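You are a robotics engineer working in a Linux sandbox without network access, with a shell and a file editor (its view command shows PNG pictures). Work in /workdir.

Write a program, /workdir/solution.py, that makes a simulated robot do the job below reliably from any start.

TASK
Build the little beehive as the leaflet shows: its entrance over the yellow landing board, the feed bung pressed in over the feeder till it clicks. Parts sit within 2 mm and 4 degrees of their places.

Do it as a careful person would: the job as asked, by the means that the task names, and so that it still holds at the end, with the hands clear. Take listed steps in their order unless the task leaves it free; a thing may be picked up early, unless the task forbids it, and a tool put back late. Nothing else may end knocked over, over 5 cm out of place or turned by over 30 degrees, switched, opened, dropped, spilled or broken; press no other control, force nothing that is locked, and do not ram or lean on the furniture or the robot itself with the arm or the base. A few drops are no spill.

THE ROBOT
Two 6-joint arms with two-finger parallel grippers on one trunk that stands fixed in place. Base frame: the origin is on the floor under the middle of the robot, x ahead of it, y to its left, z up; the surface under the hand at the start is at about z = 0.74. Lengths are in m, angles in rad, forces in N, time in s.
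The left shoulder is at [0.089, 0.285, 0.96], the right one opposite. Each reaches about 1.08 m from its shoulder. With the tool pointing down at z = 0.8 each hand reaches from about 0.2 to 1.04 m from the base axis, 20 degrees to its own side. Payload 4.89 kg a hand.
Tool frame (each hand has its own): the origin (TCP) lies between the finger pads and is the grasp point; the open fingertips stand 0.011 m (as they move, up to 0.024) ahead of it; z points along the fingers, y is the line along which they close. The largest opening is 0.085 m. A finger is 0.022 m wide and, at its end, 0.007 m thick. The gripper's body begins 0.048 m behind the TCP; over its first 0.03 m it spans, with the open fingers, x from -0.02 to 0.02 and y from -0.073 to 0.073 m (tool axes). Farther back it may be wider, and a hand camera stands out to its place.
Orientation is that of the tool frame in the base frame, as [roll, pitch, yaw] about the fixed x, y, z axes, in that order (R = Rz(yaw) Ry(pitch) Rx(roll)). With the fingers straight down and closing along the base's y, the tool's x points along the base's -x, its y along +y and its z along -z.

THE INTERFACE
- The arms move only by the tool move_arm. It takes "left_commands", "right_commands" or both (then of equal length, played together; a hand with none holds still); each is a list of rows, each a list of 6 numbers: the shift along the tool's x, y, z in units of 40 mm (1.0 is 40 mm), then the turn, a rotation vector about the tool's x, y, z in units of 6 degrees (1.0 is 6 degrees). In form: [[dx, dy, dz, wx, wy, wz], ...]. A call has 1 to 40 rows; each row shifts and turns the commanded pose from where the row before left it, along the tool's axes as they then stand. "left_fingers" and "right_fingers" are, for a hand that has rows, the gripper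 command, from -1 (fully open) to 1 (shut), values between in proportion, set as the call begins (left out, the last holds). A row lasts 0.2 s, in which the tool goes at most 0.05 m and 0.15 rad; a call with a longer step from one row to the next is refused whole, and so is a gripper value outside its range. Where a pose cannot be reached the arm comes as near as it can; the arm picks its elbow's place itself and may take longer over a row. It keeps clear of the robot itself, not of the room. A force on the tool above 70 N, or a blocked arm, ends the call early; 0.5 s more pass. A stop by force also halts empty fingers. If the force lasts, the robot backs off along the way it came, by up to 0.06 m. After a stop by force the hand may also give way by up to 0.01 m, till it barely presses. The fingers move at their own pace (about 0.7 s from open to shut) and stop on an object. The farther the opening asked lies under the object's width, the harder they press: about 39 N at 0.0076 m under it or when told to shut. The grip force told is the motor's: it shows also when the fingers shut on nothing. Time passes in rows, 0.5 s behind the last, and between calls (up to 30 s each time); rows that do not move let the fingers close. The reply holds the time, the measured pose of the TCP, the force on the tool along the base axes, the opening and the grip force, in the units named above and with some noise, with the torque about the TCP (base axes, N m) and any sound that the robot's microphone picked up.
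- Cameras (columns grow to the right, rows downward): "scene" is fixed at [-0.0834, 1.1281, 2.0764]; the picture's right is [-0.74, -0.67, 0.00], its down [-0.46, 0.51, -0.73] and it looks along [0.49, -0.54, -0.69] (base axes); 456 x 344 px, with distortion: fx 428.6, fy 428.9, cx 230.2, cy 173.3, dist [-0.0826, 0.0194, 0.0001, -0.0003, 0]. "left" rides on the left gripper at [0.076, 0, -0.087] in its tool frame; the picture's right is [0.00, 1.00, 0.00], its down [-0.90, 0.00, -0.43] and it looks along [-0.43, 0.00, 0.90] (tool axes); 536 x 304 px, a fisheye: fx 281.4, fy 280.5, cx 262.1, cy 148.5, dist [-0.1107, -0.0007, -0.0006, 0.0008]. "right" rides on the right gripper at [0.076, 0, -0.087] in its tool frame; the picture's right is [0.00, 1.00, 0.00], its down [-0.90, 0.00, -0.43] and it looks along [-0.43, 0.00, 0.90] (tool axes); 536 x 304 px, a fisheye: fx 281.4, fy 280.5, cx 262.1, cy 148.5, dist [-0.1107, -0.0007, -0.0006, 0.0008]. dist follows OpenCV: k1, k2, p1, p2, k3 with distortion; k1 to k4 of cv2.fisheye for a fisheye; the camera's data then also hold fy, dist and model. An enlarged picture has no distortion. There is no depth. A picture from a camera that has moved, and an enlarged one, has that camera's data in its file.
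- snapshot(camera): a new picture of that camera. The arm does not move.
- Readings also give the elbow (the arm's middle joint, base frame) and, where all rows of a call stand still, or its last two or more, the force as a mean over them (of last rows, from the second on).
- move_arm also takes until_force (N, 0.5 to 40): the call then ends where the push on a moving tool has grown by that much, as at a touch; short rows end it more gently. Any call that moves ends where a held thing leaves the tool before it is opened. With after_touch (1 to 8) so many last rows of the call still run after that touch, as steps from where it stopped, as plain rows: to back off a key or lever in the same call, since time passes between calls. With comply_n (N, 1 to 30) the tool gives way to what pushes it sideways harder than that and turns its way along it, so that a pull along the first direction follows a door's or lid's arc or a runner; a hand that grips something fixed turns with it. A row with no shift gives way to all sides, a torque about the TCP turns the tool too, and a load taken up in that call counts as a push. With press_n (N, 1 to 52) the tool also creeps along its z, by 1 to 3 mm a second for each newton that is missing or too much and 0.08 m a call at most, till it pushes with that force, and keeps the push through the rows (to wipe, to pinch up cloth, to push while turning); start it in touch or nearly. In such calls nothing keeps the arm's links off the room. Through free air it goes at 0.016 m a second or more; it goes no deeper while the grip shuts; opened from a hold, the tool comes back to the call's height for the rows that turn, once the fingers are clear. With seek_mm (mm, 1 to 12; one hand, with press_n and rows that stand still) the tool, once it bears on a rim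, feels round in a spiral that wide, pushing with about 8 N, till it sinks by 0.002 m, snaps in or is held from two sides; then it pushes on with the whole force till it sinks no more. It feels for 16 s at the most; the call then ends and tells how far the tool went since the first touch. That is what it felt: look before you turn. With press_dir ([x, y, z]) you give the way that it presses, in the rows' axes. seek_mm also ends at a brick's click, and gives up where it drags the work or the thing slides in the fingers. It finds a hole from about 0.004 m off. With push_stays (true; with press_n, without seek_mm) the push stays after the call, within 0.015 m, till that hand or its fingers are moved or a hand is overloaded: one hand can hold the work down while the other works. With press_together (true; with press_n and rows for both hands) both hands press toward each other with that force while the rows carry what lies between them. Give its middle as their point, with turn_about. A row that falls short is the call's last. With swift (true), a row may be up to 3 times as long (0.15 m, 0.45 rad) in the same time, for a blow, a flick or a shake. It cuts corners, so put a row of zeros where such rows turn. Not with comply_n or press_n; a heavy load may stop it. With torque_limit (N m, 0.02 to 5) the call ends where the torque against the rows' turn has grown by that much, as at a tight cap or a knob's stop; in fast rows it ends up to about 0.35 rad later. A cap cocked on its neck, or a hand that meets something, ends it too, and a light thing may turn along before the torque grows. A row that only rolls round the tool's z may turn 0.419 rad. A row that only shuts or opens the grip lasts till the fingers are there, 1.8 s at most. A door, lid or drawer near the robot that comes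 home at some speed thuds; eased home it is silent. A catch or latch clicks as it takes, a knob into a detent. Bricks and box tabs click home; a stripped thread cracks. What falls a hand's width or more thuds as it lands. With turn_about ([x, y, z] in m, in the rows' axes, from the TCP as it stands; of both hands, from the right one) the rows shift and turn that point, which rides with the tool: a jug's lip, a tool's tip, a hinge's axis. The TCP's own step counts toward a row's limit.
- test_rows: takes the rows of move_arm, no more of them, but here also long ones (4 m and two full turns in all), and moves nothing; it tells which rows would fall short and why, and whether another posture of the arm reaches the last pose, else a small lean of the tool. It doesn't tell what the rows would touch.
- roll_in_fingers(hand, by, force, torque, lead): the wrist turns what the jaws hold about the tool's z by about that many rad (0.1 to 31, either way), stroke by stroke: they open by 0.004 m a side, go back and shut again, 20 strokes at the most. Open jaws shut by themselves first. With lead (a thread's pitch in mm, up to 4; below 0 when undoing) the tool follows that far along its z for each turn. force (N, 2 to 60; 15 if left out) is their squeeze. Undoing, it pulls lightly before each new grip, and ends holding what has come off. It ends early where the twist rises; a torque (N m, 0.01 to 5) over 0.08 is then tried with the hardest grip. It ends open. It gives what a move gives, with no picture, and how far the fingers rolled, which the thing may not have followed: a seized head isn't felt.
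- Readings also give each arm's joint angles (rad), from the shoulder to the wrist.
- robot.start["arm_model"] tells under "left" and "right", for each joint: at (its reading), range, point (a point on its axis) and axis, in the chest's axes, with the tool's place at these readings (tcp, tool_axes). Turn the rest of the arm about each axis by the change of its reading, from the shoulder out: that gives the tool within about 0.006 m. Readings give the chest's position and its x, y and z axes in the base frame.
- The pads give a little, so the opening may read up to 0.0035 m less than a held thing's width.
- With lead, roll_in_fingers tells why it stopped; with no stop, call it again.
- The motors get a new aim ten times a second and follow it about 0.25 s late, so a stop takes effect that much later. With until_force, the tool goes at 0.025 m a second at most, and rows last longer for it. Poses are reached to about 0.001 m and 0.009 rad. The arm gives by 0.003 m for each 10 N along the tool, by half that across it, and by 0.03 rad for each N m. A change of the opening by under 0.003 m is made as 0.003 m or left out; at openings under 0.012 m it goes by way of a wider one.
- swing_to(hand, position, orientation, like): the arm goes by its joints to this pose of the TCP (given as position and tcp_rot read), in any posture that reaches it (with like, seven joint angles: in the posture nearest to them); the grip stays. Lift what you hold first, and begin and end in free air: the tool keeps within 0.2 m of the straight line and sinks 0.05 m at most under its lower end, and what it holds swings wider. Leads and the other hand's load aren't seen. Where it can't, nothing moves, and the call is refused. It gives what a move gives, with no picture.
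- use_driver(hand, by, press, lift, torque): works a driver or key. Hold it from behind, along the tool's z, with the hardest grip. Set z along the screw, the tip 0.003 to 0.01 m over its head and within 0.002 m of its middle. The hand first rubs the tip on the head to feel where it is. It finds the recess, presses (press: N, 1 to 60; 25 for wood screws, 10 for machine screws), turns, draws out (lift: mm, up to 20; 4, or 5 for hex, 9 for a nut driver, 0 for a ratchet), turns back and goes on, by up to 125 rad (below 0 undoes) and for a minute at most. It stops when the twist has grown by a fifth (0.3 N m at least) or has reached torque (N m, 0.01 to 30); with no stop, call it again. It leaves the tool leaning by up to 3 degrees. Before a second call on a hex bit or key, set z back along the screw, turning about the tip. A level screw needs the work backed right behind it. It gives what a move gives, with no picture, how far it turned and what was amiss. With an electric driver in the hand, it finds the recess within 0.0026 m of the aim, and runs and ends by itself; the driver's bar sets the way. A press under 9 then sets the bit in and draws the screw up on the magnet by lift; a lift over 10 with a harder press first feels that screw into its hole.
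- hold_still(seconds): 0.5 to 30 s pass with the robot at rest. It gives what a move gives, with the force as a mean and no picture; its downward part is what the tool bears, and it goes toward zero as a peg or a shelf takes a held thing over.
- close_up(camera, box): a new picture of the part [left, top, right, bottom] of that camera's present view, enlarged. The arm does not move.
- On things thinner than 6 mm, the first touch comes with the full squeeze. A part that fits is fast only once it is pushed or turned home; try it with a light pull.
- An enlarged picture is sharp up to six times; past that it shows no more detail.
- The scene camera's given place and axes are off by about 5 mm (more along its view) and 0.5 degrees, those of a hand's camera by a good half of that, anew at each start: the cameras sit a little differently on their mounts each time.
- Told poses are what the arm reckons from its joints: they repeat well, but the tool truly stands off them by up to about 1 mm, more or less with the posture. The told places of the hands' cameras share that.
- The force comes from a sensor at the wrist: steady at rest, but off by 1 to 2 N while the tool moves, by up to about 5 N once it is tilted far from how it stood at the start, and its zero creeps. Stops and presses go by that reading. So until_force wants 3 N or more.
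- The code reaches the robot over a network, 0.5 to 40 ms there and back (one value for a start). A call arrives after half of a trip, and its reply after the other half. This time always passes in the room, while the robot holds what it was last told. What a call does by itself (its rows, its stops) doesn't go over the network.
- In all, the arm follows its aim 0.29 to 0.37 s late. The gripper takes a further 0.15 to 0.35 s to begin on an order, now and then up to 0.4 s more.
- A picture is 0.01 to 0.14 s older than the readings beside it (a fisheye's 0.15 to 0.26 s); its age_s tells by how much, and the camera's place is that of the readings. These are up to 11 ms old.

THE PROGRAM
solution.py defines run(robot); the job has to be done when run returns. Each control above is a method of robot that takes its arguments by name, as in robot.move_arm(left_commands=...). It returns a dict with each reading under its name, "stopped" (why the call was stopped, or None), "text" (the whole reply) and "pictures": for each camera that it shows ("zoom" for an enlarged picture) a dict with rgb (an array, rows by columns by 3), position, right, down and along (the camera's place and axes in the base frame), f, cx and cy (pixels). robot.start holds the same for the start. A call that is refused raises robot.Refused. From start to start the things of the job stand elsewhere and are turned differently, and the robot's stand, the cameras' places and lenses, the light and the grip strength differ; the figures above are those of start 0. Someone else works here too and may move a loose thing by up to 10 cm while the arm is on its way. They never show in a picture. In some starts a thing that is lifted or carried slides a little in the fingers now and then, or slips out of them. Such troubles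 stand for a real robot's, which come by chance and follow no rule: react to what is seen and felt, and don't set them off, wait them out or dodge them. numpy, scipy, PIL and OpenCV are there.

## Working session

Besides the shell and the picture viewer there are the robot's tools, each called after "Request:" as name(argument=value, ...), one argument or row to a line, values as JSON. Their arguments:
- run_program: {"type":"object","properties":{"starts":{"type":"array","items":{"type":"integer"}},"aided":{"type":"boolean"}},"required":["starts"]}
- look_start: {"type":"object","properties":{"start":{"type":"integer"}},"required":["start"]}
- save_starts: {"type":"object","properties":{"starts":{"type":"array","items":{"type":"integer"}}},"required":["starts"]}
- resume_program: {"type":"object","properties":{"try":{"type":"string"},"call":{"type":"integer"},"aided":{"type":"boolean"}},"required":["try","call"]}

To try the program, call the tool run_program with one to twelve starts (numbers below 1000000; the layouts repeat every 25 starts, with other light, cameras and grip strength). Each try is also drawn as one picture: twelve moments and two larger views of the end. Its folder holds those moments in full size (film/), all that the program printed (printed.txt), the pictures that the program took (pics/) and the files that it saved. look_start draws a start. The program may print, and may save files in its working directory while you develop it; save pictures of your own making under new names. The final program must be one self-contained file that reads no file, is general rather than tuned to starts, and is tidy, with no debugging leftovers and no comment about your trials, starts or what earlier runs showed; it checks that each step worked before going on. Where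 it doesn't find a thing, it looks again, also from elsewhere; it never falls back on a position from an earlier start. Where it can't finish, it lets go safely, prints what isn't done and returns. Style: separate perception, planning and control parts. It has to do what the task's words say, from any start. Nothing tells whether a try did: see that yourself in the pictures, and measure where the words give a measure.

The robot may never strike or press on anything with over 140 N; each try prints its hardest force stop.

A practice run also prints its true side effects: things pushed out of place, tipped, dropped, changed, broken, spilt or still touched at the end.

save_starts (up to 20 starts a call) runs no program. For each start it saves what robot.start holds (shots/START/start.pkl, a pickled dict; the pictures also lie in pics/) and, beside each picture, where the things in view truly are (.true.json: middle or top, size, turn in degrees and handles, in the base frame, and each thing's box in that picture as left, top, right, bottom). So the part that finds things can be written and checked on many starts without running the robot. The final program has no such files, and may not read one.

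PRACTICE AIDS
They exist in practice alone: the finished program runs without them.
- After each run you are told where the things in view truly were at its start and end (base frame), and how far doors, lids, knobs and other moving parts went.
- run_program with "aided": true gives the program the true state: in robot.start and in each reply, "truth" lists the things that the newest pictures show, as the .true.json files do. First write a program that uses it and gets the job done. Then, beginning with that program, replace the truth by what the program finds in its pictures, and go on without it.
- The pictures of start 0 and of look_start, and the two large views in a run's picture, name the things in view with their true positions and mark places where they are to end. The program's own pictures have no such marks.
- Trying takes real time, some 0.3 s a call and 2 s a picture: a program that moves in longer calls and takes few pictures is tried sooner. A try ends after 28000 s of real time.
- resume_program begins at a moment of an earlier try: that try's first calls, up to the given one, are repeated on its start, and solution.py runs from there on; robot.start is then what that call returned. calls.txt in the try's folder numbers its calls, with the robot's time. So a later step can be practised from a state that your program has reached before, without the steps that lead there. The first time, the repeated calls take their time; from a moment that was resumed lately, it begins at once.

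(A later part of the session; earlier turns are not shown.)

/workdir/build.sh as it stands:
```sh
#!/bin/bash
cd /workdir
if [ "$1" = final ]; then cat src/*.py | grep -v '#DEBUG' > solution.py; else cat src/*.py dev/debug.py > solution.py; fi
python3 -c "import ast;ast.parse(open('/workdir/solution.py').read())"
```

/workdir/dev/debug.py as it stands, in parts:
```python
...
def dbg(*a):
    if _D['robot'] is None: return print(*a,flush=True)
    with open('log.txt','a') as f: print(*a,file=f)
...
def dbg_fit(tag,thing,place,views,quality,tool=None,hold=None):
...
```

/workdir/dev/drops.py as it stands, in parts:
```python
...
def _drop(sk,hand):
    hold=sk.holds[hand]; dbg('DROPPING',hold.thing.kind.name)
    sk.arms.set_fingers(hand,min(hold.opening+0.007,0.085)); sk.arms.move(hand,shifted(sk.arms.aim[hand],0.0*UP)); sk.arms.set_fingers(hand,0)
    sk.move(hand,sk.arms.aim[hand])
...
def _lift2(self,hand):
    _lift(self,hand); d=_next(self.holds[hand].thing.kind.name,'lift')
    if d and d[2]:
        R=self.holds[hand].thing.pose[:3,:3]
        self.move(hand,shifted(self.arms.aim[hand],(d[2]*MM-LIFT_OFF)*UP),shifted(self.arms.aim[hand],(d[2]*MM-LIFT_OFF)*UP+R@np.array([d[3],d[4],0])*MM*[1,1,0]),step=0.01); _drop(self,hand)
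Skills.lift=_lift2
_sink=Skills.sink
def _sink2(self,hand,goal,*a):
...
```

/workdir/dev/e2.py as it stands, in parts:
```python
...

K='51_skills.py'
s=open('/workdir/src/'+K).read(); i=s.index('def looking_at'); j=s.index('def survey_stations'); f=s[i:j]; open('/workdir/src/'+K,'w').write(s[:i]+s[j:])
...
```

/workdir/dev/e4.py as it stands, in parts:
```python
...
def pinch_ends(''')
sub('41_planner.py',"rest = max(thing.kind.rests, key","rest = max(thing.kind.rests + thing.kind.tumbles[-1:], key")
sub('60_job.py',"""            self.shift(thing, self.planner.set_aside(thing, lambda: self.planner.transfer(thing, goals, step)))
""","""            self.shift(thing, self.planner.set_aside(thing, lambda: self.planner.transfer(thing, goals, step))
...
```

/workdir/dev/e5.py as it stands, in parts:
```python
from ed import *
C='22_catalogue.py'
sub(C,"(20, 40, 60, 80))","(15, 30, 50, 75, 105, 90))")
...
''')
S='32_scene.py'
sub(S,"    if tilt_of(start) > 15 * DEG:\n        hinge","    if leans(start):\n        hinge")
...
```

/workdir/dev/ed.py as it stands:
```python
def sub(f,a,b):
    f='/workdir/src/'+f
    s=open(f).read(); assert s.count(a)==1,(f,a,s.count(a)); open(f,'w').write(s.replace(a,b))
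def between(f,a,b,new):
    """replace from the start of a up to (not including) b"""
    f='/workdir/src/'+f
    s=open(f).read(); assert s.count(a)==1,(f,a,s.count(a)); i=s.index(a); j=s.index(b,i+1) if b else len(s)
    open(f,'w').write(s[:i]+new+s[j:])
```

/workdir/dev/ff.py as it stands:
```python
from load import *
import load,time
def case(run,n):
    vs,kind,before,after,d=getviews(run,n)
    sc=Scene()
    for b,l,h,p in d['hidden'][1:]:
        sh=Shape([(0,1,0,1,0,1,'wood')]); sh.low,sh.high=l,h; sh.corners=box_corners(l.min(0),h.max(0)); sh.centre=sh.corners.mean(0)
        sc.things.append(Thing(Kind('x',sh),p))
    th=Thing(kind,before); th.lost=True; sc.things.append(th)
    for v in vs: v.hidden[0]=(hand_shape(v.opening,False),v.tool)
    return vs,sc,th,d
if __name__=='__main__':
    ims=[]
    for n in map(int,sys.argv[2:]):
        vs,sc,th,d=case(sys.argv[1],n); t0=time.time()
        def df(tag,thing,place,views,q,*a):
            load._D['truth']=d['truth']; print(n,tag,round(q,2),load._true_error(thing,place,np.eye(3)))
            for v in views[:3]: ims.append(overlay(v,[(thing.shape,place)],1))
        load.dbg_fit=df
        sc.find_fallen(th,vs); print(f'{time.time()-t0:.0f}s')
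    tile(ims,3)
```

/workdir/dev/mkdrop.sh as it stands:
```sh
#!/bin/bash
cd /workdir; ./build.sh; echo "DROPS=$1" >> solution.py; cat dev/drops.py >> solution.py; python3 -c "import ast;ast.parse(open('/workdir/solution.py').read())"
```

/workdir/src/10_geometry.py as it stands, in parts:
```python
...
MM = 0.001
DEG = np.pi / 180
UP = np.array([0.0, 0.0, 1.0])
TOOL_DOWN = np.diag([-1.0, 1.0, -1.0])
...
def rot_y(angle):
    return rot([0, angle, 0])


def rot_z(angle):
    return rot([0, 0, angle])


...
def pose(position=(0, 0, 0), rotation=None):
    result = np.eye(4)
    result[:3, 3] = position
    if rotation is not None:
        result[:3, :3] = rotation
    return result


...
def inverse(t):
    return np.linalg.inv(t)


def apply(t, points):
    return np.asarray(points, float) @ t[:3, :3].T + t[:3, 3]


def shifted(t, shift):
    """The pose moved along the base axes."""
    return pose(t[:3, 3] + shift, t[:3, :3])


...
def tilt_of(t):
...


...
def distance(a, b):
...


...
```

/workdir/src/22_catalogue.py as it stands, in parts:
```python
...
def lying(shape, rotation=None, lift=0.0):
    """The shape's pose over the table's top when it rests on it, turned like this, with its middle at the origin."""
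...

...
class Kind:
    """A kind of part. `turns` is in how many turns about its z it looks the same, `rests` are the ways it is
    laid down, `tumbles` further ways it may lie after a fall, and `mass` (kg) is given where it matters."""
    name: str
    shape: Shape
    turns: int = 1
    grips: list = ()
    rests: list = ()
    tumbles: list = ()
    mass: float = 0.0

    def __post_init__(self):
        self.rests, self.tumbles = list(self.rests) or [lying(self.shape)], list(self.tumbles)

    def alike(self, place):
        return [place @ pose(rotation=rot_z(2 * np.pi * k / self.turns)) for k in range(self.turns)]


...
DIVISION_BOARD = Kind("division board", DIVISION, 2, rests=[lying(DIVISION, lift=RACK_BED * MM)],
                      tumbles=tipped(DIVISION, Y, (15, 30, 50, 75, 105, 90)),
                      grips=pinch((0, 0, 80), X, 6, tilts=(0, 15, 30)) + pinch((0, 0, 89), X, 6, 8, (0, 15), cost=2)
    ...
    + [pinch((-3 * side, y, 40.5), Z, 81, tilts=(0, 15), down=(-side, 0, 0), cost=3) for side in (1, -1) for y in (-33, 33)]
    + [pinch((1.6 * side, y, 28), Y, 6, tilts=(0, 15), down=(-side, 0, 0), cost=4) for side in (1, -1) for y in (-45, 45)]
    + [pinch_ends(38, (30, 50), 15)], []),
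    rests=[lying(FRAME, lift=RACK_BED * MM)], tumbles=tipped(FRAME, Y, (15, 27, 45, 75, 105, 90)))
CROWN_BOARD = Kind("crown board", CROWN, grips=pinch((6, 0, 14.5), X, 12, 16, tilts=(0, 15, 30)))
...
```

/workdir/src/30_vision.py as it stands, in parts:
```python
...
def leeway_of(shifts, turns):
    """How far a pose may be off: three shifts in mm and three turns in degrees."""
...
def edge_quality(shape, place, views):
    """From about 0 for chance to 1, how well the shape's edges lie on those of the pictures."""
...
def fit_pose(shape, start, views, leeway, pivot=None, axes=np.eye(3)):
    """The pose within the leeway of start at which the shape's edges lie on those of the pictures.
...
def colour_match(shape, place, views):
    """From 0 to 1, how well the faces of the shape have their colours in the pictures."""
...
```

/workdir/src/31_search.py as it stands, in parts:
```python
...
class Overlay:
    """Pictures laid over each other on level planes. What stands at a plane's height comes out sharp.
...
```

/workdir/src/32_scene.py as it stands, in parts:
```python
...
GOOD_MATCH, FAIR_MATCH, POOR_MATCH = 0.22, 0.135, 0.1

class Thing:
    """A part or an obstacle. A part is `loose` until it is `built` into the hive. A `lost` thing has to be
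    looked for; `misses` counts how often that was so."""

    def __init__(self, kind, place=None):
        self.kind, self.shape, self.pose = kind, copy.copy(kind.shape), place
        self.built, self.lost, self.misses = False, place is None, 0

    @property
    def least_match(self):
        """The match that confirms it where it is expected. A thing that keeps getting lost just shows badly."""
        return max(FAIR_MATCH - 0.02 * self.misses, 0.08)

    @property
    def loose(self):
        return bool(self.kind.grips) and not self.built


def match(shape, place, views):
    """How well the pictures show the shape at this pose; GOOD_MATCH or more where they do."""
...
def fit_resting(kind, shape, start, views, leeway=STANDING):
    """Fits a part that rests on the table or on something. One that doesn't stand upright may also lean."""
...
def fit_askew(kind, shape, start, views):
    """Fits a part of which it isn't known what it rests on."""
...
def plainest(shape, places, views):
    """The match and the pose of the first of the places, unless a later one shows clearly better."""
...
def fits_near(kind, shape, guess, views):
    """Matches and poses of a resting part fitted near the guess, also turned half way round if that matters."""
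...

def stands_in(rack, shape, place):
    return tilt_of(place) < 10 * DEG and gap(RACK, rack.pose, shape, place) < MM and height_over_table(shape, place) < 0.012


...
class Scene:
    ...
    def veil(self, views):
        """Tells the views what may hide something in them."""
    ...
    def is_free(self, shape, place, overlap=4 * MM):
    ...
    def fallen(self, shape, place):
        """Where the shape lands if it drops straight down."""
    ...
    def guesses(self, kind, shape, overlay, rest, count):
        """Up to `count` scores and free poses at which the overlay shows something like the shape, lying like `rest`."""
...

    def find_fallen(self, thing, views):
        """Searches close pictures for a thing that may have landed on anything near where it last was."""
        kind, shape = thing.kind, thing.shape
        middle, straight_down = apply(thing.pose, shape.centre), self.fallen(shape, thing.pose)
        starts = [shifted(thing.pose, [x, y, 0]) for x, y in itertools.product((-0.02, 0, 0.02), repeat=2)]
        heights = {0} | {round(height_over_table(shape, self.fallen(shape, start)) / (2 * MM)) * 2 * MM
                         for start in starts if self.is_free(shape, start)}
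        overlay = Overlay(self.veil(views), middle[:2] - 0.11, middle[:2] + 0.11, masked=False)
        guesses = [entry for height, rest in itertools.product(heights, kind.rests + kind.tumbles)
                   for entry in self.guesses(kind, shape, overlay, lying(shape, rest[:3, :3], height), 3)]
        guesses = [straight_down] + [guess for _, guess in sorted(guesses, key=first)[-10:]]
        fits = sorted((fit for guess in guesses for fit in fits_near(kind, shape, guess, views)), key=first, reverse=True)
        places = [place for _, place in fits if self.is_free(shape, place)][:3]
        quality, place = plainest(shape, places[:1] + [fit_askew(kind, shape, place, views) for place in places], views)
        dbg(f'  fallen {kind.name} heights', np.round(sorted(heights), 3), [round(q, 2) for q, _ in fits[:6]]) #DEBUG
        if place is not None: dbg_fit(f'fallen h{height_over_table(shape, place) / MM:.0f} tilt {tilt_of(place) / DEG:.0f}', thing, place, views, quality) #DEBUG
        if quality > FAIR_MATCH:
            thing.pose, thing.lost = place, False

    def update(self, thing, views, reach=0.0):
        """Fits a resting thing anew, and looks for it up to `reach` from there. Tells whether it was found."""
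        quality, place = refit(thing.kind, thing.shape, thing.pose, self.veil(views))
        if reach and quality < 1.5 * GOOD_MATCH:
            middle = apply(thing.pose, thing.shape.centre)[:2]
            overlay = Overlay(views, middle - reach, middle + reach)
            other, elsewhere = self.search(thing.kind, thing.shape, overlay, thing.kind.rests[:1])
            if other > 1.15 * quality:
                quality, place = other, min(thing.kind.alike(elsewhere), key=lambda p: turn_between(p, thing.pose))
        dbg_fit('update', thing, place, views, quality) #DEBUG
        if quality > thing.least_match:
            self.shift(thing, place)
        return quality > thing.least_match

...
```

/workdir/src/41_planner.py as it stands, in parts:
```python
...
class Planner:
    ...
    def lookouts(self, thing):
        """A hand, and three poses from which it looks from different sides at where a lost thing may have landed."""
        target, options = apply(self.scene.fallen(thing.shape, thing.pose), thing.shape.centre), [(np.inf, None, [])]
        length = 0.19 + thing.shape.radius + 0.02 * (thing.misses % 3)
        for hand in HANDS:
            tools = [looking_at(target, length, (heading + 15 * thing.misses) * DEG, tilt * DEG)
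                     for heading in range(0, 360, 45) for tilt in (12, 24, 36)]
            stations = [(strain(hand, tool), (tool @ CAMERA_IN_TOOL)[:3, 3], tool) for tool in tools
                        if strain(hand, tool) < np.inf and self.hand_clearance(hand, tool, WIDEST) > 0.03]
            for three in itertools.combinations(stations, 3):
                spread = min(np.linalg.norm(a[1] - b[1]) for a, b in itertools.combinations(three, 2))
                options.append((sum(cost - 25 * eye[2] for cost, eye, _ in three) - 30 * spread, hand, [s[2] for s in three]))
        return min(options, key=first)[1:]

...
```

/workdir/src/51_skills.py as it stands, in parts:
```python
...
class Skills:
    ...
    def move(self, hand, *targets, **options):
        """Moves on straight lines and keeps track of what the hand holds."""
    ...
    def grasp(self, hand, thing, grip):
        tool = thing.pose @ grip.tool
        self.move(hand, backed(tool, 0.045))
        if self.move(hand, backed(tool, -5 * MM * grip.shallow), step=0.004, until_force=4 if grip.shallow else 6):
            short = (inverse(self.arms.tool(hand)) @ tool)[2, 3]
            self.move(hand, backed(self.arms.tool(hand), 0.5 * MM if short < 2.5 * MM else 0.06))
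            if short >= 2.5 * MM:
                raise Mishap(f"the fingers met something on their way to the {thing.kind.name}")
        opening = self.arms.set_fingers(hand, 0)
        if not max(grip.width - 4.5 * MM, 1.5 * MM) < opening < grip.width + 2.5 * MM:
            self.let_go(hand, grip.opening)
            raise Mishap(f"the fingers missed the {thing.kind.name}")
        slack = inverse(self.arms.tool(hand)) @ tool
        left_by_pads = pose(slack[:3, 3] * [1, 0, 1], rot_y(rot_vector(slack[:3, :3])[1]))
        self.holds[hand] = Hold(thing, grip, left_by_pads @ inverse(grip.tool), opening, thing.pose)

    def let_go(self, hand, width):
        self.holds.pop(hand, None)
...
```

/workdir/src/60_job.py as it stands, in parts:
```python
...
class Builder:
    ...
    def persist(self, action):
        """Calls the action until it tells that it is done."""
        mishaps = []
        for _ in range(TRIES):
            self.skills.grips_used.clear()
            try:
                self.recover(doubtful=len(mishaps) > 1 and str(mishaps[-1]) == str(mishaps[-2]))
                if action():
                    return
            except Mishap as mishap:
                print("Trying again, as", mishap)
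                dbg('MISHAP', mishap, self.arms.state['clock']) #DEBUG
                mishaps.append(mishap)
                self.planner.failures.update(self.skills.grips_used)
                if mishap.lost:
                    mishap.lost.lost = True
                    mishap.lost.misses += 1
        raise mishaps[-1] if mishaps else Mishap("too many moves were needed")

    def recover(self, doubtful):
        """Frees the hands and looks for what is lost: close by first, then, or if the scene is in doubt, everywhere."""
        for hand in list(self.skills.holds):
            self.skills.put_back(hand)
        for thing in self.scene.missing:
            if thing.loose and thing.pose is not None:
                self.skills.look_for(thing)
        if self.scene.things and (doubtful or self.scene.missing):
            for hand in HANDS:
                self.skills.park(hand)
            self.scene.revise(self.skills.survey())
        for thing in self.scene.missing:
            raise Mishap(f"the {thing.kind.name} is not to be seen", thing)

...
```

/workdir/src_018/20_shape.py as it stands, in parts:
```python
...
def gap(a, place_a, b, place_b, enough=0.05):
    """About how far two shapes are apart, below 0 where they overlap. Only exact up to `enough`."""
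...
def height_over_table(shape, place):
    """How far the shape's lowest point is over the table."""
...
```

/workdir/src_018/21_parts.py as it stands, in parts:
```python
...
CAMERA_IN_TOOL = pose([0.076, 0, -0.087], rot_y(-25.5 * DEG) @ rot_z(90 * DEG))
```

```bash
cd /workdir/dev; cat > ff2.py <<'E'
from ff import *
for n,angles in ((50,(27,-27)),(38,(105,-105))):
    vs,sc,th,d=case('019_start35',n); sc.veil(vs); shape=th.shape
    c=apply(th.pose,shape.centre)
    t=min([t for t in d['truth'] if t['name']==th.kind.name],key=lambda t:np.linalg.norm(t['centre']-c)); print(t)
    for a in angles:
        R=rot_z(t['yaw']*DEG)@rot_y(a*DEG); p=pose(t['centre']-R@shape.centre,R)
        f=fit_resting(th.kind,shape,p,vs)
        print(a,'true',round(edge_quality(shape,p,vs),2),round(colour_match(shape,p,vs),2),'fit',round(match(shape,f,vs),2),(distance(f,p)/MM).round(1),sc.is_free(shape,f),[round(gap(shape,f,o.shape,o.pose)/MM,1) for o in sc.known if gap(shape,f,o.shape,o.pose)<0.005],height_over_table(shape,p))
    ov=Overlay(vs,c[:2]-0.11,c[:2]+0.11,masked=False)
    for h in (0,0.008,0.022):
      for rest in th.kind.rests+th.kind.tumbles:
        g=list(sc.guesses(th.kind,shape,ov,lying(shape,rest[:3,:3],h),4))
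        print(h,round(tilt_of(rest)/DEG),[(round(s,3),int(np.linalg.norm(apply(p,shape.centre)-t['centre'])/MM)) for s,p in g])
E
python3 ff2.py
```

```text
{'name': 'wax frame', 'centre': [0.753, 0.316, 0.795], 'size': [0.018, 0.121, 0.081], 'yaw': -83.0, 'tilt': 27, 'foot_top_z': [0.755, 0.835]}
27 true 0.05 0.16 fit 0.1 5.3 False [np.float64(-10.0), np.float64(-4.1)] 0.015509307022324448
-27 true 0.37 0.66 fit 0.39 0.5 False [np.float64(-0.4), np.float64(-5.0)] 0.015509307022324448
0 0 [(0.114, 83), (0.111, 92), (0.105, 135)]
0 15 [(0.135, 105), (0.128, 89), (0.112, 106), (0.104, 117)]
0 27 []
0 45 [(0.085, 90), (0.072, 94), (0.07, 94)]
0 75 []
0 105 []
0 90 []
0.008 0 [(0.105, 129), (0.102, 85)]
0.008 15 [(0.113, 106)]
0.008 27 [(0.12, 19), (0.071, 36), (0.068, 37)]
0.008 45 []
0.008 75 [(0.057, 83)]
0.008 105 [(0.049, 110)]
0.008 90 []
0.022 0 [(0.116, 113), (0.115, 9), (0.114, 97), (0.105, 70)]
0.022 15 [(0.144, 14), (0.132, 17), (0.125, 74), (0.122, 76)]
0.022 27 [(0.11, 20), (0.083, 27), (0.083, 36), (0.078, 27)]
0.022 45 [(0.128, 17), (0.111, 26), (0.091, 33), (0.085, 29)]
0.022 75 [(0.08, 97), (0.065, 95), (0.056, 30), (0.053, 62)]
0.022 105 [(0.076, 94), (0.06, 89), (0.057, 30), (0.047, 62)]
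0.022 90 [(0.067, 31), (0.063, 95), (0.051, 94), (0.051, 39)]
{'name': 'division board', 'centre': [0.761, 0.21, 0.756], 'size': [0.006, 0.108, 0.097], 'yaw': 97.0, 'tilt': 105, 'foot_top_z': [0.74, 0.772]}
105 true 0.02 0.43 fit 0.05 6.0 False [np.float64(3.4), np.float64(-11.7)] 0.0005494988336606221
-105 true 0.34 0.51 fit 0.35 2.8 True [np.float64(0.3), np.float64(-2.9)] 0.0005494988336606221
0 0 [(0.144, 70), (0.127, 66), (0.117, 63)]
0 15 [(0.16, 73), (0.154, 68), (0.135, 39), (0.132, 100)]
0 30 [(0.128, 83)]
0 50 [(0.189, 38), (0.14, 44), (0.114, 41)]
0 75 []
0 105 [(0.159, 3)]
0 90 []
0.008 0 [(0.204, 84), (0.128, 71), (0.118, 67), (0.104, 109)]
0.008 15 [(0.147, 84), (0.141, 77), (0.139, 72)]
0.008 30 [(0.14, 37)]
0.008 50 [(0.177, 45), (0.121, 32), (0.114, 46), (0.096, 30)]
0.008 75 [(0.181, 32), (0.152, 15), (0.13, 34), (0.129, 37)]
0.008 105 [(0.155, 8)]
0.008 90 []
0.022 0 [(0.269, 91), (0.249, 96), (0.188, 92), (0.161, 104)]
0.022 15 [(0.185, 84), (0.157, 103), (0.144, 85), (0.144, 85)]
0.022 30 [(0.222, 78), (0.204, 55), (0.203, 74), (0.178, 85)]
0.022 50 [(0.106, 57), (0.1, 47), (0.094, 39), (0.09, 53)]
0.022 75 [(0.169, 33), (0.122, 37), (0.121, 36), (0.121, 21)]
0.022 105 [(0.174, 31), (0.129, 34), (0.123, 22), (0.121, 37)]
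0.022 90 [(0.163, 35), (0.156, 16), (0.136, 9), (0.121, 36)]
```

```bash
cd /workdir/dev; cat > e6.py <<'E'
from ed import *
C='22_catalogue.py'
sub(C,"(15, 30, 50, 75, 105, 90))","(90,)), tips=True")
sub(C,"(15, 27, 45, 75, 105, 90))","(90,)), tips=True")
sub(C,"""laid down, `tumbles` further ways it may lie after a fall, and `mass` (kg) is given where it matters.\"\"\"""","""laid down, and `tumbles` further ways it may lie after a fall. One that `tips` may end leaning at any angle
    about its y. `mass` (kg) is given where it matters.\"\"\"""")
sub(C,"    tumbles: list = ()\n","    tumbles: list = ()\n    tips: bool = False\n")
sub(C,"Y, 6, tilts=(0, 15), down=(-side, 0, 0), cost=4)","Y, 6, tilts=(0, 15, 30), down=(-side, 0, 0), cost=4)")
S='32_scene.py'
between(S,'class Thing:','    @property\n    def least_match','''class Thing:
    """A part or an obstacle. A part is `loose` until it is `built` into the hive. A `lost` thing has to be
    looked for; `misses` counts how often that was so, and `trail` is where it was last known to be."""

    def __init__(self, kind, place=None):
        self.kind, self.shape, self.pose = kind, copy.copy(kind.shape), place
        self.built, self.lost = False, place is None
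        self.misses, self.trail = 0, None

    def lose(self):
        self.lost, self.misses = True, self.misses + 1
        self.trail = self.pose if self.trail is None else self.trail

''')
between(S,'    def find_fallen','    def update(self','''    def find_fallen(self, thing, views):
        """Searches close pictures for a thing that may have landed on anything near its trail."""
        kind, shape = thing.kind, thing.shape
        middle, straight_down = apply(thing.trail, shape.centre)[:2], self.fallen(shape, thing.trail)
        starts = [shifted(thing.trail, [x, y, 0]) for x, y in itertools.product((-0.02, 0, 0.02), repeat=2)]
        heights = {0} | {round(height_over_table(shape, self.fallen(shape, start)) / (2 * MM)) * 2 * MM
                         for start in starts if self.is_free(shape, start)}
        overlay = Overlay(self.veil(views), middle - 0.12, middle + 0.12, masked=False)
        guesses = [straight_down] + [guess for height, rest in itertools.product(heights, kind.rests + kind.tumbles)
                                     for _, guess in self.guesses(kind, shape, overlay, lying(shape, rest[:3, :3], height), 2)]
        fits = [fit for guess in guesses for fit in fits_near(kind, shape, guess, views)]
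        if kind.tips and max(fits, key=first)[0] < 1.5 * GOOD_MATCH:
            fits += fits_tipped(shape, straight_down, views)
        places = [place for _, place in sorted(fits, key=first, reverse=True) if self.is_free(shape, place, 8 * MM)][:3]
        quality, place = plainest(shape, places[:1] + [fit_askew(kind, shape, place, views) for place in places], views)
        dbg(f'  fallen {kind.name} heights', np.round(sorted(heights), 3), np.round(sorted(q for q, _ in fits)[-6:], 2)) #DEBUG
        if place is not None: dbg_fit(f'fallen h{height_over_table(shape, place) / MM:.0f} tilt {tilt_of(place) / DEG:.0f}', thing, place, views, quality) #DEBUG
        if quality > thing.least_match + 0.08:
            thing.pose, thing.lost = place, False

''')
sub(S,'def stands_in(rack','''def fits_tipped(shape, upright, views):
    """Matches and poses of a board or a frame that has tipped about its foot, by any angle."""
    axes, fits = rot_z(np.arctan2(-upright[0, 1], upright[1, 1])), []
    heights = {0.011, max(0.011, height_over_table(shape, upright) - 0.011)}
    for lean, slid, height in itertools.product(np.arange(-108, 109, 12) * DEG, (-0.012, 0.012), heights):
        start = pose(upright[:3, 3] + slid * axes[:, 0], axes @ rot_y(lean))
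        start = shifted(start, (height - height_over_table(shape, start)) * UP)
        place = fit_pose(shape, start, views, leeway_of((14, 8, 13), (2, 7, 4)), axes=axes)
        fits.append((match(shape, place, views), place))
    return fits


def stands_in(rack''')
sub('41_planner.py',"self.scene.fallen(thing.shape, thing.pose)","self.scene.fallen(thing.shape, thing.trail)")
sub('51_skills.py',"""left_by_pads @ inverse(grip.tool), opening, thing.pose)
""","""left_by_pads @ inverse(grip.tool), opening, thing.pose)
        thing.trail = None
""")
sub('60_job.py',"""                    mishap.lost.lost = True
                    mishap.lost.misses += 1
""","""                    mishap.lost.lose()
""")
sub('60_job.py',"thing.loose and thing.pose is not None","thing.loose and thing.trail is not None")
E
python3 e6.py; sed -i 's/th.lost=True;/th.lose();/' ff.py; grep -n "tips=True" ../src/22_catalogue.py; python3 ff.py 019_start35 38 50 77 3 28 70 83
```

```text
97:                      tumbles=tipped(DIVISION, Y, (90,)), tips=True,
106:    rests=[lying(FRAME, lift=RACK_BED * MM)], tumbles=tipped(FRAME, Y, (90,)), tips=True)
  fallen division board heights [0.    0.008 0.022] [0.16 0.2  0.21 0.35 0.36 0.36]
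38 fallen h0 tilt 103 0.36  | err[ 0.5 -0.2 -0.8] yaw 3.1 tilt 105
16s
  fallen wax frame heights [0.    0.008 0.022] [0.19 0.2  0.21 0.22 0.26 0.39]
50 fallen h16 tilt 26 0.39  | err[-0.1 -0.6  0.7] yaw 0.2 tilt 27
12s
  fallen feed bung heights [0] [0.   0.01 0.02 0.23]
77 fallen h0 tilt 180 0.23  | err[ 0.2 -0.4  0.8] yaw 12.0 tilt 180
2s
  fallen feeder heights [0] [0.03 0.26 0.28]
3 fallen h-0 tilt 0 0.28  | err[ 0.2  0.1 -0.2] yaw 0.1 tilt 0
2s
  fallen entrance slide heights [0] [0.09 0.1  0.14 0.17 0.3  0.34]
28 fallen h-1 tilt 72 0.34  | err[-0.3 -0.2  0.1] yaw 0.3 tilt 73
6s
  fallen crown board heights [0.    0.124] [0.16 0.17 0.17 0.18 0.34 0.34]
70 fallen h123 tilt 0 0.34  | err[ 0.6 -0.6 -0.2] yaw -0.2 tilt 0
4s
  fallen cell plug heights [0] [0.03 0.03 0.08 0.08 0.34 0.34]
83 fallen h-0 tilt 0 0.34  | err[0.4 0.4 0.4] yaw -14.2 tilt 0
2s
```

```bash
cd /workdir/dev; python3 - <<'E'
s=open('drops.py').read()
s=s.replace("shifted(sk.arms.aim[hand],0.0*UP)","shifted(sk.arms.aim[hand],0.02*UP)")
s=s.replace("*[1,1,0]),step=0.01); _drop(self,hand)","*[1,1,0]),step=0.01)\n        if d[5:]: self.move(hand,self.arms.aim[hand]@pose(rotation=rot_y(d[5]*DEG)))\n        _drop(self,hand)")
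s=s.replace("TRIES=5","TRIES=6")
open('drops.py','w').write(s)
E
python3 -c "
from load import *
for a in (50,-50): print(a,(pose(rotation=TOOL_DOWN@rot_y(a*DEG))@CAMERA_IN_TOOL)[:3,3])"
./mkdrop.sh "[('mesh screen','seat',12,5,4),('wax frame','lift',40,9,0),('wax frame','seat',None,0,0),('wax frame','seat',95,7,0),('feed bung','lift',25,0,0,55),('cell plug','lift',25,0,0,45)]"
```

```text
50 [0.01779401 0.         0.1141419 ]
-50 [-0.11549772  0.         -0.00229686]
```

Request:
run_program(
  starts=[36],
  aided=true,
)

```text
start 36: the program ran to its end; ended at 1705 s after 862 calls; force stops 0; side effects: hive bung on the floor; picture: runs/020_start36/film.png
truly, at the start (base frame, m): hive floor middle [0.963, 0.088, 0.75], turned -169.0 degrees; mesh screen middle [0.779, 0.111, 0.749], turned 115.0 degrees; hive body middle [0.907, 0.288, 0.795], turned -4.0 degrees; entrance slide middle [0.797, 0.462, 0.745], turned 165.0 degrees; division board middle [0.698, 0.214, 0.796], turned -98.0 degrees; wax frame middle [0.718, 0.351, 0.788], turned -98.0 degrees; wax frame middle [0.711, 0.306, 0.788], turned -98.0 degrees; wax frame middle [0.705, 0.26, 0.788], turned -98.0 degrees; fondant feeder middle [0.651, 0.062, 0.788], turned -176.0 degrees; crown board middle [0.678, -0.181, 0.755], turned -85.0 degrees; cell plug middle [0.85, -0.299, 0.757], turned -54.0 degrees; hive roof middle [0.906, -0.152, 0.764], turned -7.0 degrees; feed bung middle [0.616, -0.37, 0.753], turned -83.0 degrees; frame rack middle [0.711, 0.302, 0.751], turned -98.0 degrees; bung block middle [0.695, -0.375, 0.752], turned -90.0 degrees
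truly, at the end (base frame, m): hive floor middle [0.699, 0.06, 0.75], turned 90.0 degrees; hive body middle [0.685, 0.061, 0.809], turned 90.0 degrees; wax frame middle [0.679, -0.001, 0.817], turned -90.0 degrees; fondant feeder middle [0.68, 0.126, 0.808], turned 89.0 degrees; crown board middle [0.679, 0.061, 0.875], turned 90.0 degrees; cell plug middle [0.679, 0.018, 0.87], turned -72.0 degrees; hive roof middle [0.68, 0.062, 0.892], turned 89.0 degrees; bung block middle [0.695, -0.375, 0.752], turned -90.0 degrees; frame rack middle [0.711, 0.302, 0.751], turned -98.0 degrees
Trying again, as the mesh screen slipped out of the fingers
Trying again, as the wax frame slipped out of the fingers
Trying again, as the fingers met something on their way to the wax frame
Trying again, as the fingers met something on their way to the wax frame
Trying again, as the right hand fell short (None)
Trying again, as the wax frame slipped out of the fingers
Trying again, as the wax frame is not to be seen
Trying again, as the feed bung slipped out of the fingers
Trying again, as there is no way to move the feed bung
Trying again, as the feed bung has moved
Trying again, as the feed bung is not where it was
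Trying again, as the feed bung is not to be seen
Trying again, as there is no way to move the feed bung
SKIPPING after there is no way to move the feed bung
Trying again, as the cell plug slipped out of the fingers
The hive is built.
```

```bash
cd /workdir; grep -vE 'bias|update (body|floor)' runs/020_start36/log.txt | cut -c1-165 | awk '/STEP mesh/{p=1} /STEP body/{p=0} /STEP wax/{p=1} p'
```

```text
STEP mesh screen left tilt 0 cost 0.8 t=166.7
  #10 update mesh screen q0.42 d[-0.2 -1.   0.1] r[-0. -0. -0.] | err[ 0.8 -1.   0.1] yaw -0.0 tilt 0
  #11 grasped mesh screen q0.52 d[-0.2  0.6 -0. ] r[-0.1  0.   0. ] | err[-1.  -0.4 -0.1] yaw -0.0 tilt 0
  #12 held 0.61* 0.62 0.62 mesh screen q0.61 d[ 0.2 -0.1  0.1] r[-0.  0.  0.] | err[-1.  1.  0.] yaw -0.3 tilt 0
DROPPING mesh screen
MISHAP the mesh screen slipped out of the fingers 207.9
  fallen mesh screen heights [0.   0.02] [0.13 0.18 0.2 ]
  #14 fallen h15 tilt 7 mesh screen q0.38 d[  1.4  -1.6 -25.7] r[3.6 5.8 0.3] | err[-0.7  0.   0.8] yaw 0.5 tilt 7
STEP mesh screen left tilt 0 cost 0.5 t=225.9
  #15 update mesh screen q0.38 d[-0.1  0.3 -0. ] r[-0.  -0.  -0.3] | err[-0.8  0.3  0.8] yaw 0.1 tilt 7
  #16 held 0.62* 0.63 0.63 mesh screen q0.62 d[-0.1 -0.4  0. ] r[-0.2  0.   0.3] | err[-0.4  0.5 -0.7] yaw -0.2 tilt 7
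  #17 held 0.61* 0.61 0.61 mesh screen q0.61 d[-0.1  0.  -0. ] r[-0.1  0.   0. ] | err[-0.8  0.1 -0.3] yaw -0.1 tilt 0
  lowered: over 0.9 of 6, off [0.4 0. ] F [-0.3 -0.4  1.2]
  #19 inspect mesh screen q0.45 d[ 0.8 -0.4  0. ] r[ 0.  -0.  -0.2] | err[ 1.3 -0.2 -0.1] yaw -0.2 tilt 0
STEP wax frame left tilt 0 cost 2.5 t=483.8
  #42 update wax frame q0.39 d[-0.3  0.4  0. ] r[ 0.  -0.   0.6] | err[-0.7  0.1  0.5] yaw 0.2 tilt 0
  #43 grasped wax frame q0.63 d[-0.2  0.7 -0. ] r[0.1 0.  0.3] | err[0.5 0.7 0.5] yaw -0.0 tilt 0
DROPPING wax frame
MISHAP the wax frame slipped out of the fingers 512.8
  fallen wax frame heights [0.    0.008 0.022] [0.15 0.17 0.21 0.31 0.36 0.37]
  #44 fallen h14 tilt 25 wax frame q0.37 d[  3.5  24.8 -54.2] r[-24.8   3.7   0.1] | err[ 0.5  1.1 -0.8] yaw 0.1 tilt 27
STEP wax frame left tilt 15 cost 2.5 t=531.3
  #45 update wax frame q0.48 d[0.6 0.1 2.4] r[ 0.2 -0.4  0. ] | err[1.1 1.2 1.6] yaw -0.0 tilt 27
MISHAP the fingers met something on their way to the wax frame 572.8
STEP wax frame left tilt 15 cost 2.5 t=572.8
  #46 update wax frame q0.47 d[-0.  -0.1 -0.2] r[-0.1 -0.  -0. ] | err[1.1 1.1 1.4] yaw -0.1 tilt 27
MISHAP the fingers met something on their way to the wax frame 596.0
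  group floor q0.28 moved [ 0.4  0.2 -0.1]
  group rack q0.16 moved [-0.8  0.2 -0. ]
STEP wax frame left tilt 15 cost 2.5 t=629.0
MISHAP the right hand fell short (None) 662.0
STEP wax frame left tilt 15 cost 2.5 t=662.0
  #47 update wax frame q0.39 d[-0.5 -0.5  1.7] r[-2.1  0.2  0.4] | err[-0.   0.8  1.8] yaw 0.1 tilt 27
  #48 held 0.49* 0.50 0.50 wax frame q0.49 d[ 0.2 -1.  -0. ] r[-0.2  0.   0. ] | err[ 1.   0.1 -1.6] yaw -0.1 tilt 27
  #49 held 0.32* 0.32 0.32 wax frame q0.32 d[0.1 0.2 0.1] r[-0.1  0.  -0. ] | err[ 1.3  0.3 -1.6] yaw 0.1 tilt 23
  #50 taker wax frame q0.28 d[-0.7  1.2 -0.8] r[-0.9  0.2  0.2] | err[-0.3  1.3  1.3] yaw 0.3 tilt 23
  #51 held 0.53 0.66* 0.67 wax frame q0.66 d[0.2 0.3 0.6] r[-0.1  0.8  0.1] | err[ 0.7  0.  -1.2] yaw -0.0 tilt 1
  lowered: over -1.9 of 88, off [-0.5  0.9] F [-1.7 -0.1  0. ]
  #53 inspect wax frame q0.24 d[ 0.2 -0.4  0. ] r[ 0.  -0.  -0.5] | err[ 0.7 -0.3 -1. ] yaw -0.5 tilt 0
STEP wax frame left tilt 0 cost 2.9 t=761.4
  #54 update wax frame q0.37 d[-1.4 -6.4  0. ] r[ 0.  -0.   0.4] | err[-1.   0.   0.6] yaw -0.1 tilt 0
  #55 grasped wax frame q0.63 d[-0.1 -0.5 -0. ] r[0.1 0.  0.2] | err[ 0.9 -0.6  0.4] yaw -0.3 tilt 1
  #56 held 0.55* 0.47 0.61 wax frame q0.55 d[ 0.3  0.  -0.1] r[-0.1 -0.  -0. ] | err[ 0.6 -0.4  0.1] yaw 0.2 tilt 1
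DROPPING wax frame
MISHAP the wax frame slipped out of the fingers 798.6
  fallen wax frame heights [0.    0.05  0.124] [0.14 0.15 0.16 0.16 0.17 0.18]
  #58 fallen h49 tilt 9 wax frame q0.18 d[   1.2    2.8 -100.6] r[ 9.2 -0.8  1.7] | err[ 1.1  8.3 -1.6] yaw 1.0 tilt 11
  group floor q0.18 moved [-0.4 -1.2  0. ]
  group rack q0.27 moved [-0.1  1.1 -0. ]
  locate wax frame q0.05 (needs 0.14) [ 0.66  -0.607  0.736]
MISHAP the wax frame is not to be seen 868.0
  fallen wax frame heights [0.    0.05  0.124] [0.15 0.18 0.18 0.19 0.19 0.29]
  #59 fallen h49 tilt 4 wax frame q0.19 d[   0.6   -0.8 -101.3] r[-4.3 -0.6  0.3] | err[ 0.5  3.7 -2.3] yaw -0.5 tilt 10
STEP wax frame right tilt 0 cost 1.8 t=907.5
  #60 update wax frame q0.17 d[0.5 0.3 0.1] r[-0.  -0.   0.6] | err[ 1.   2.  -2.3] yaw 0.0 tilt 6
  #61 held 0.32 0.64* 0.65 wax frame q0.64 d[ 0.5  0.2 -3.5] r[ 0.1  0.6 -0. ] | err[-0.6  5.3 -1.6] yaw 0.1 tilt 12
  #62 held 0.52 0.61* 0.59 wax frame q0.61 d[ 0.7 -0.1 -1.4] r[ 0.2  0.9 -0.2] | err[ 0.7  4.8 -2.6] yaw 0.0 tilt 7
  lowered: over 3.6 of 88, off [-0.8 -0.9] F [0.7 0.4 0. ]
  #64 inspect wax frame q0.40 d[-0.8 -3.8  0. ] r[ 0.  -0.   0.2] | err[-0.6 -4.  -0.6] yaw 0.2 tilt 0
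STEP wax frame left tilt 0 cost 3.4 t=970.1
  #65 update wax frame q0.48 d[ 0.3 -0.   0. ] r[-0.  -0.  -0.3] | err[ 0.  -0.2  0.6] yaw -0.5 tilt 0
  #66 grasped wax frame q0.70 d[ 0.   1.1 -0. ] r[-0.   0.  -0.2] | err[-0.   0.9  0.4] yaw -0.3 tilt 1
  #67 held 0.62 0.71* 0.71 wax frame q0.71 d[-0.5  0.1  0.6] r[ 0.  -0.8 -0. ] | err[-0.9  0.4  1.2] yaw 0.1 tilt 1
  lowered: over 0.7 of 88, off [-0.4 -0.7] F [0.1 0.5 0.3]
  #69 inspect wax frame q0.32 d[ 0.6 -0.7  0. ] r[ 0.  0. -0.] | err[ 0.8 -1.1 -0.7] yaw 0.0 tilt 0
STEP crown board left tilt 0 cost 0.7 t=1018.5
  #71 update crown board q0.39 d[-0.7  1.1 -0.4] r[ 0.  0. -0.] | err[-0.6  0.9 -0.4] yaw 0.2 tilt 0
  #72 grasped crown board q0.39 d[-0.  -0.9  0.1] r[-0.1  0.  -0.2] | err[-0.6 -0.9  0.6] yaw 0.4 tilt 0
  #73 held 0.55* 0.54 0.54 crown board q0.55 d[-0.   0.1  0.2] r[-0.2 -0.1 -0. ] | err[ 0.2 -0.2 -0. ] yaw 0.2 tilt 0
  lowered: over -0.1 of 4, off [0.1 0.4] F [-0.3  0.1  0.9]
  #74 inspect crown board q0.40 d[-0.1  0.2 -0.2] r[0.  0.  0.2] | err[-0.1  0.1 -0.6] yaw 0.2 tilt 0
STEP feed bung right tilt 0 cost 1.4 t=1070.5
  #75 update feed bung q0.39 d[ 0.1  0.3 -0.2] r[-0.  0. -0.] | err[ 0.3 -0.9 -0.2] yaw -7.0 tilt 0
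  #76 grasped feed bung q0.34 d[-0.7  1.   0. ] r[-0.1  0.   0. ] | err[-1.  -0.9  1.2] yaw -8.0 tilt 1
DROPPING feed bung
  SOUND 'thud' 1097.5
MISHAP the feed bung slipped out of the fingers 1102.5
  fallen feed bung heights [0] [0.   0.03]
  #77 fallen h0 tilt 180 feed bung q0.03 d[119.7 -50.8 -54.6] r[-1.596e+02 -1.000e-01  8.300e+01] | err[1090.7  134.2  735.6] yaw 6.0 tilt 93
  group floor q0.34 moved [ 0.1 -0.2 -0. ]
  group rack q0.24 moved [-0.2 -0.1 -0.1]
  locate feed bung q0.17 (needs 0.14) [ 0.636 -0.515  0.752]
MISHAP there is no way to move the feed bung 1158.4
  fallen feed bung heights [0] [0.01 0.02 0.03]
  #78 fallen h-0 tilt 180 feed bung q0.03 d[92.3 93.   2.7] r[ 67.1 -64.2  69.6] | err[1088.9  132.7  735.5] yaw 6.0 tilt 93
  group floor q0.41 moved [-0.3  0.4 -0. ]
  group rack q0.24 moved [-0.2  0.1 -0.2]
  locate feed bung q0.18 (needs 0.14) [ 0.637 -0.515  0.754]
STEP feed bung left tilt 0 cost 1.5 t=1235.3
  #79 update feed bung q0.14 d[-3.8 -9.9 -5.6] r[  0.2 -17.1   3.4] | err[993.7  29.9 730.2] yaw 10.1 tilt 93
MISHAP the feed bung has moved 1266.5
STEP feed bung left tilt 0 cost 1.6 t=1266.5
  #80 update feed bung q0.08 d[ 1.1 -8.6  1.8] r[ 0.2 -2.1  4.6] | err[994.8  21.4 732. ] yaw 14.7 tilt 93
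MISHAP the feed bung is not where it was 1296.4
  fallen feed bung heights [0] [0.   0.02 0.02]
  #81 fallen h-0 tilt 180 feed bung q0.02 d[ 84.2 187.2   5.2] r[ 59.2 -54.4  73.2] | err[1077.9  217.1  735.4] yaw 6.0 tilt 93
  group floor q0.33 moved [ 0.1 -0.3 -0.2]
  group rack q0.24 moved [ 0.7 -0.1  0. ]
  locate feed bung q0.11 (needs 0.14) [ 0.746 -0.388  0.745]
MISHAP the feed bung is not to be seen 1351.5
  fallen feed bung heights [0] [0.   0.03 0.04]
  #82 fallen h-0 tilt 180 feed bung q0.04 d[97.4 99.   5.2] r[ 59.2 -54.4  73.2] | err[1091.1  128.9  735.4] yaw 6.0 tilt 93
  group floor q0.32 moved [ 0.5  0.2 -0.1]
  group rack q0.23 moved [-0.6 -0.2 -0.1]
  locate feed bung q0.18 (needs 0.14) [ 0.636 -0.518  0.749]
MISHAP there is no way to move the feed bung 1413.0
SKIPPING there is no way to move the feed bung
STEP cell plug right tilt 0 cost 1.2 t=1413.0
  #83 update cell plug q0.55 d[-0.2 -0.1 -0. ] r[-0. -0. -0.] | err[ 0.7 -1.  -0.3] yaw -6.0 tilt 0
  #84 grasped cell plug q0.48 d[-0.8  0.5  0. ] r[-0.1 -0.   0.3] | err[-1.8  1.3  1.3] yaw -7.3 tilt 0
DROPPING cell plug
MISHAP the cell plug slipped out of the fingers 1468.2
  fallen cell plug heights [0] [0.03 0.04 0.05 0.05 0.08 0.26]
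  #85 fallen h0 tilt 180 cell plug q0.26 d[ -4.1 -71.6 -52.2] r[134.9  -0.2   0.3] | err[ 0.8 -0.3  0.6] yaw -10.0 tilt 180
STEP cell plug left tilt 30 cost 1.9 t=1488.8
  #86 update cell plug q0.27 d[0.8 0.  0.1] r[-0. -0.  0.] | err[ 1.7 -0.3  0.6] yaw -10.0 tilt 180
  #87 held 0.37 0.42* 0.42 cell plug q0.42 d[-1.3  0.5  2. ] r[ 0.2 -0.5  0.1] | err[-2.8  0.1  2.8] yaw -10.1 tilt 180
  #88 held 0.40* 0.39 0.42 cell plug q0.40 d[-0.6  0.1  0.2] r[ 0.3 -0.  -0. ] | err[-1.7  0.8  2.8] yaw 10.4 tilt 97
  #89 taker cell plug q0.44 d[-2.3 -2.4  0.5] r[-0.4 -0.2 -1.9] | err[-0.9 -0.8 -2.2] yaw 11.0 tilt 97
  #90 held 0.39* 0.41 0.41 cell plug q0.39 d[-0.5 -0.1  0.1] r[-0.4  0.1  0. ] | err[-0.8 -0.3  2.3] yaw 11.1 tilt 2
  #91 update crown board q0.64 d[-0.7  0.  -0. ] r[-0.   0.  -0.1] | err[-0.3  0.1 -0.7] yaw 0.1 tilt 0
  lowered: over 10.6 of 19, off [-0.1  0.1] F [1.2 0.4 1.2]
  #92 held 0.36 0.41* 0.41 cell plug q0.41 d[-0.7 -0.1  1. ] r[-0.5  1.3  0.1] | err[-1.7 -0.   3.9] yaw 11.3 tilt 3
  #93 update crown board q0.66 d[ 0.1 -0.1  0.1] r[ 0.  -0.  -0.1] | err[-0.2  0.1 -0.6] yaw 0.0 tilt 0
  lowered: over 10.1 of 19, off [ 1.5 -0.1] F [ 1.6 -0.5  1.2]
  #94 held 0.29 0.47* 0.47 cell plug q0.47 d[ 0.7 -0.  -0.8] r[-0.1  3.9  0. ] | err[-1.9  0.4  3.1] yaw 11.7 tilt 5
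  #95 update crown board q0.66 d[-0.6  0.2  0. ] r[-0.  -0.  -0.1] | err[ 0.2  0.2 -0.6] yaw -0.1 tilt 0
  lowered: over 10.8 of 19, off [-0.8  1.1] F [ 1.6 -0.1  1.5]
  #96 held 0.48* 0.49 0.48 cell plug q0.48 d[-0.1  0.1 -0. ] r[-0.4  0.  -0. ] | err[-1.1  0.4  3.3] yaw 12.0 tilt 2
  #97 update crown board q0.66 d[-0.3  0.3 -0. ] r[-0. -0.  0.] | err[-0.   0.5 -0.6] yaw -0.1 tilt 0
  lowered: over 10.8 of 19, off [ 1.5 -1.1] F [ 1.6 -0.3  1.2]
  #98 held 0.41 0.47* 0.46 cell plug q0.47 d[ 0.9  0.2 -1.2] r[ 0.2  3.  -0.1] | err[-1.  -0.4  1.7] yaw 11.7 tilt 3
  #99 update crown board q0.65 d[ 0.  -0.2  0.1] r[-0. -0. -0.] | err[-0.   0.3 -0.5] yaw -0.1 tilt 0
  lowered: over 11.0 of 19, off [-0.5 -0.4] F [ 2.9 -0.7  1.5]
  #100 held 0.40* 0.45 0.45 cell plug q0.40 d[ 0.1 -0.1  0.1] r[-0.2  0.1  0. ] | err[-1.1  0.3  2.6] yaw 11.8 tilt 2
  #101 update crown board q0.66 d[0.2 0.3 0.1] r[ 0. -0. -0.] | err[ 0.2  0.5 -0.4] yaw -0.1 tilt 0
  lowered: over -0.3 of 19, off [1.8 0.3] F [ 0.7 -0.5  1.6]
  #102 inspect cell plug q0.59 d[ 1.8  2.7 -0. ] r[-0.  0.  0.] | err[1.3 2.6 0. ] yaw 11.9 tilt 0
STEP roof right tilt 15 cost 0.9 t=1646.2
  #103 update crown board q0.36 d[ 1.  -0.1 -0. ] r[-0.  -0.  -0.2] | err[ 1.1 -0.5 -0.5] yaw -0.3 tilt 0
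  #104 update roof q0.50 d[ 0.5 -0.  -0.1] r[-0.  -0.  -0.1] | err[ 0.5 -0.3 -0.6] yaw -0.4 tilt 0
  #105 grasped roof q0.44 d[-0.7  0.4  0.2] r[-0.1 -0.1  0.2] | err[-1.2 -0.9  0.9] yaw -0.5 tilt 0
  #106 held 0.46* 0.45 0.46 roof q0.46 d[ 0.1  0.2 -0.2] r[-0.2 -0.  -0.1] | err[-0.3 -1.2  0.2] yaw 0.6 tilt 0
  lowered: over 0.2 of 22, off [-0.4  0.7] F [ 1.2 -0.2 -2.3]
  #107 inspect roof q0.39 d[ 0.3 -0.6 -0. ] r[ 0.   0.  -0.1] | err[-0.3 -0.7 -0.5] yaw 0.6 tilt 0
```

```bash
cd /workdir; ls; wc -l src/*; cat build.sh; ls runs | tail -30
```

```text
build.sh
dev
pics
runs
shots
solution.py
src
src_014
src_017
src_018
start0
   134 src/10_geometry.py
   150 src/20_shape.py
    65 src/21_parts.py
   155 src/22_catalogue.py
   330 src/30_vision.py
   134 src/31_search.py
   287 src/32_scene.py
    70 src/40_kinematics.py
   313 src/41_planner.py
   100 src/50_arms.py
   360 src/51_skills.py
   180 src/60_job.py
  2278 total
#!/bin/bash
cd /workdir
if [ "$1" = final ]; then cat src/*.py | grep -v '#DEBUG' > solution.py; else cat src/*.py dev/debug.py > solution.py; fi
python3 -c "import ast;ast.parse(open('/workdir/solution.py').read())"
008_start21
009_start21
010_start15
010_start17
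010_start19
010_start3
010_start5
010_start6
011_start15
011_start17
011_start19
011_start5
012_start0
013_start0
014_start0
015_start0
016_start26
016_start27
016_start28
016_start29
017_start26
017_start28
017_start29
017_start30
018_start31
018_start32
018_start33
018_start34
019_start35
020_start36
```

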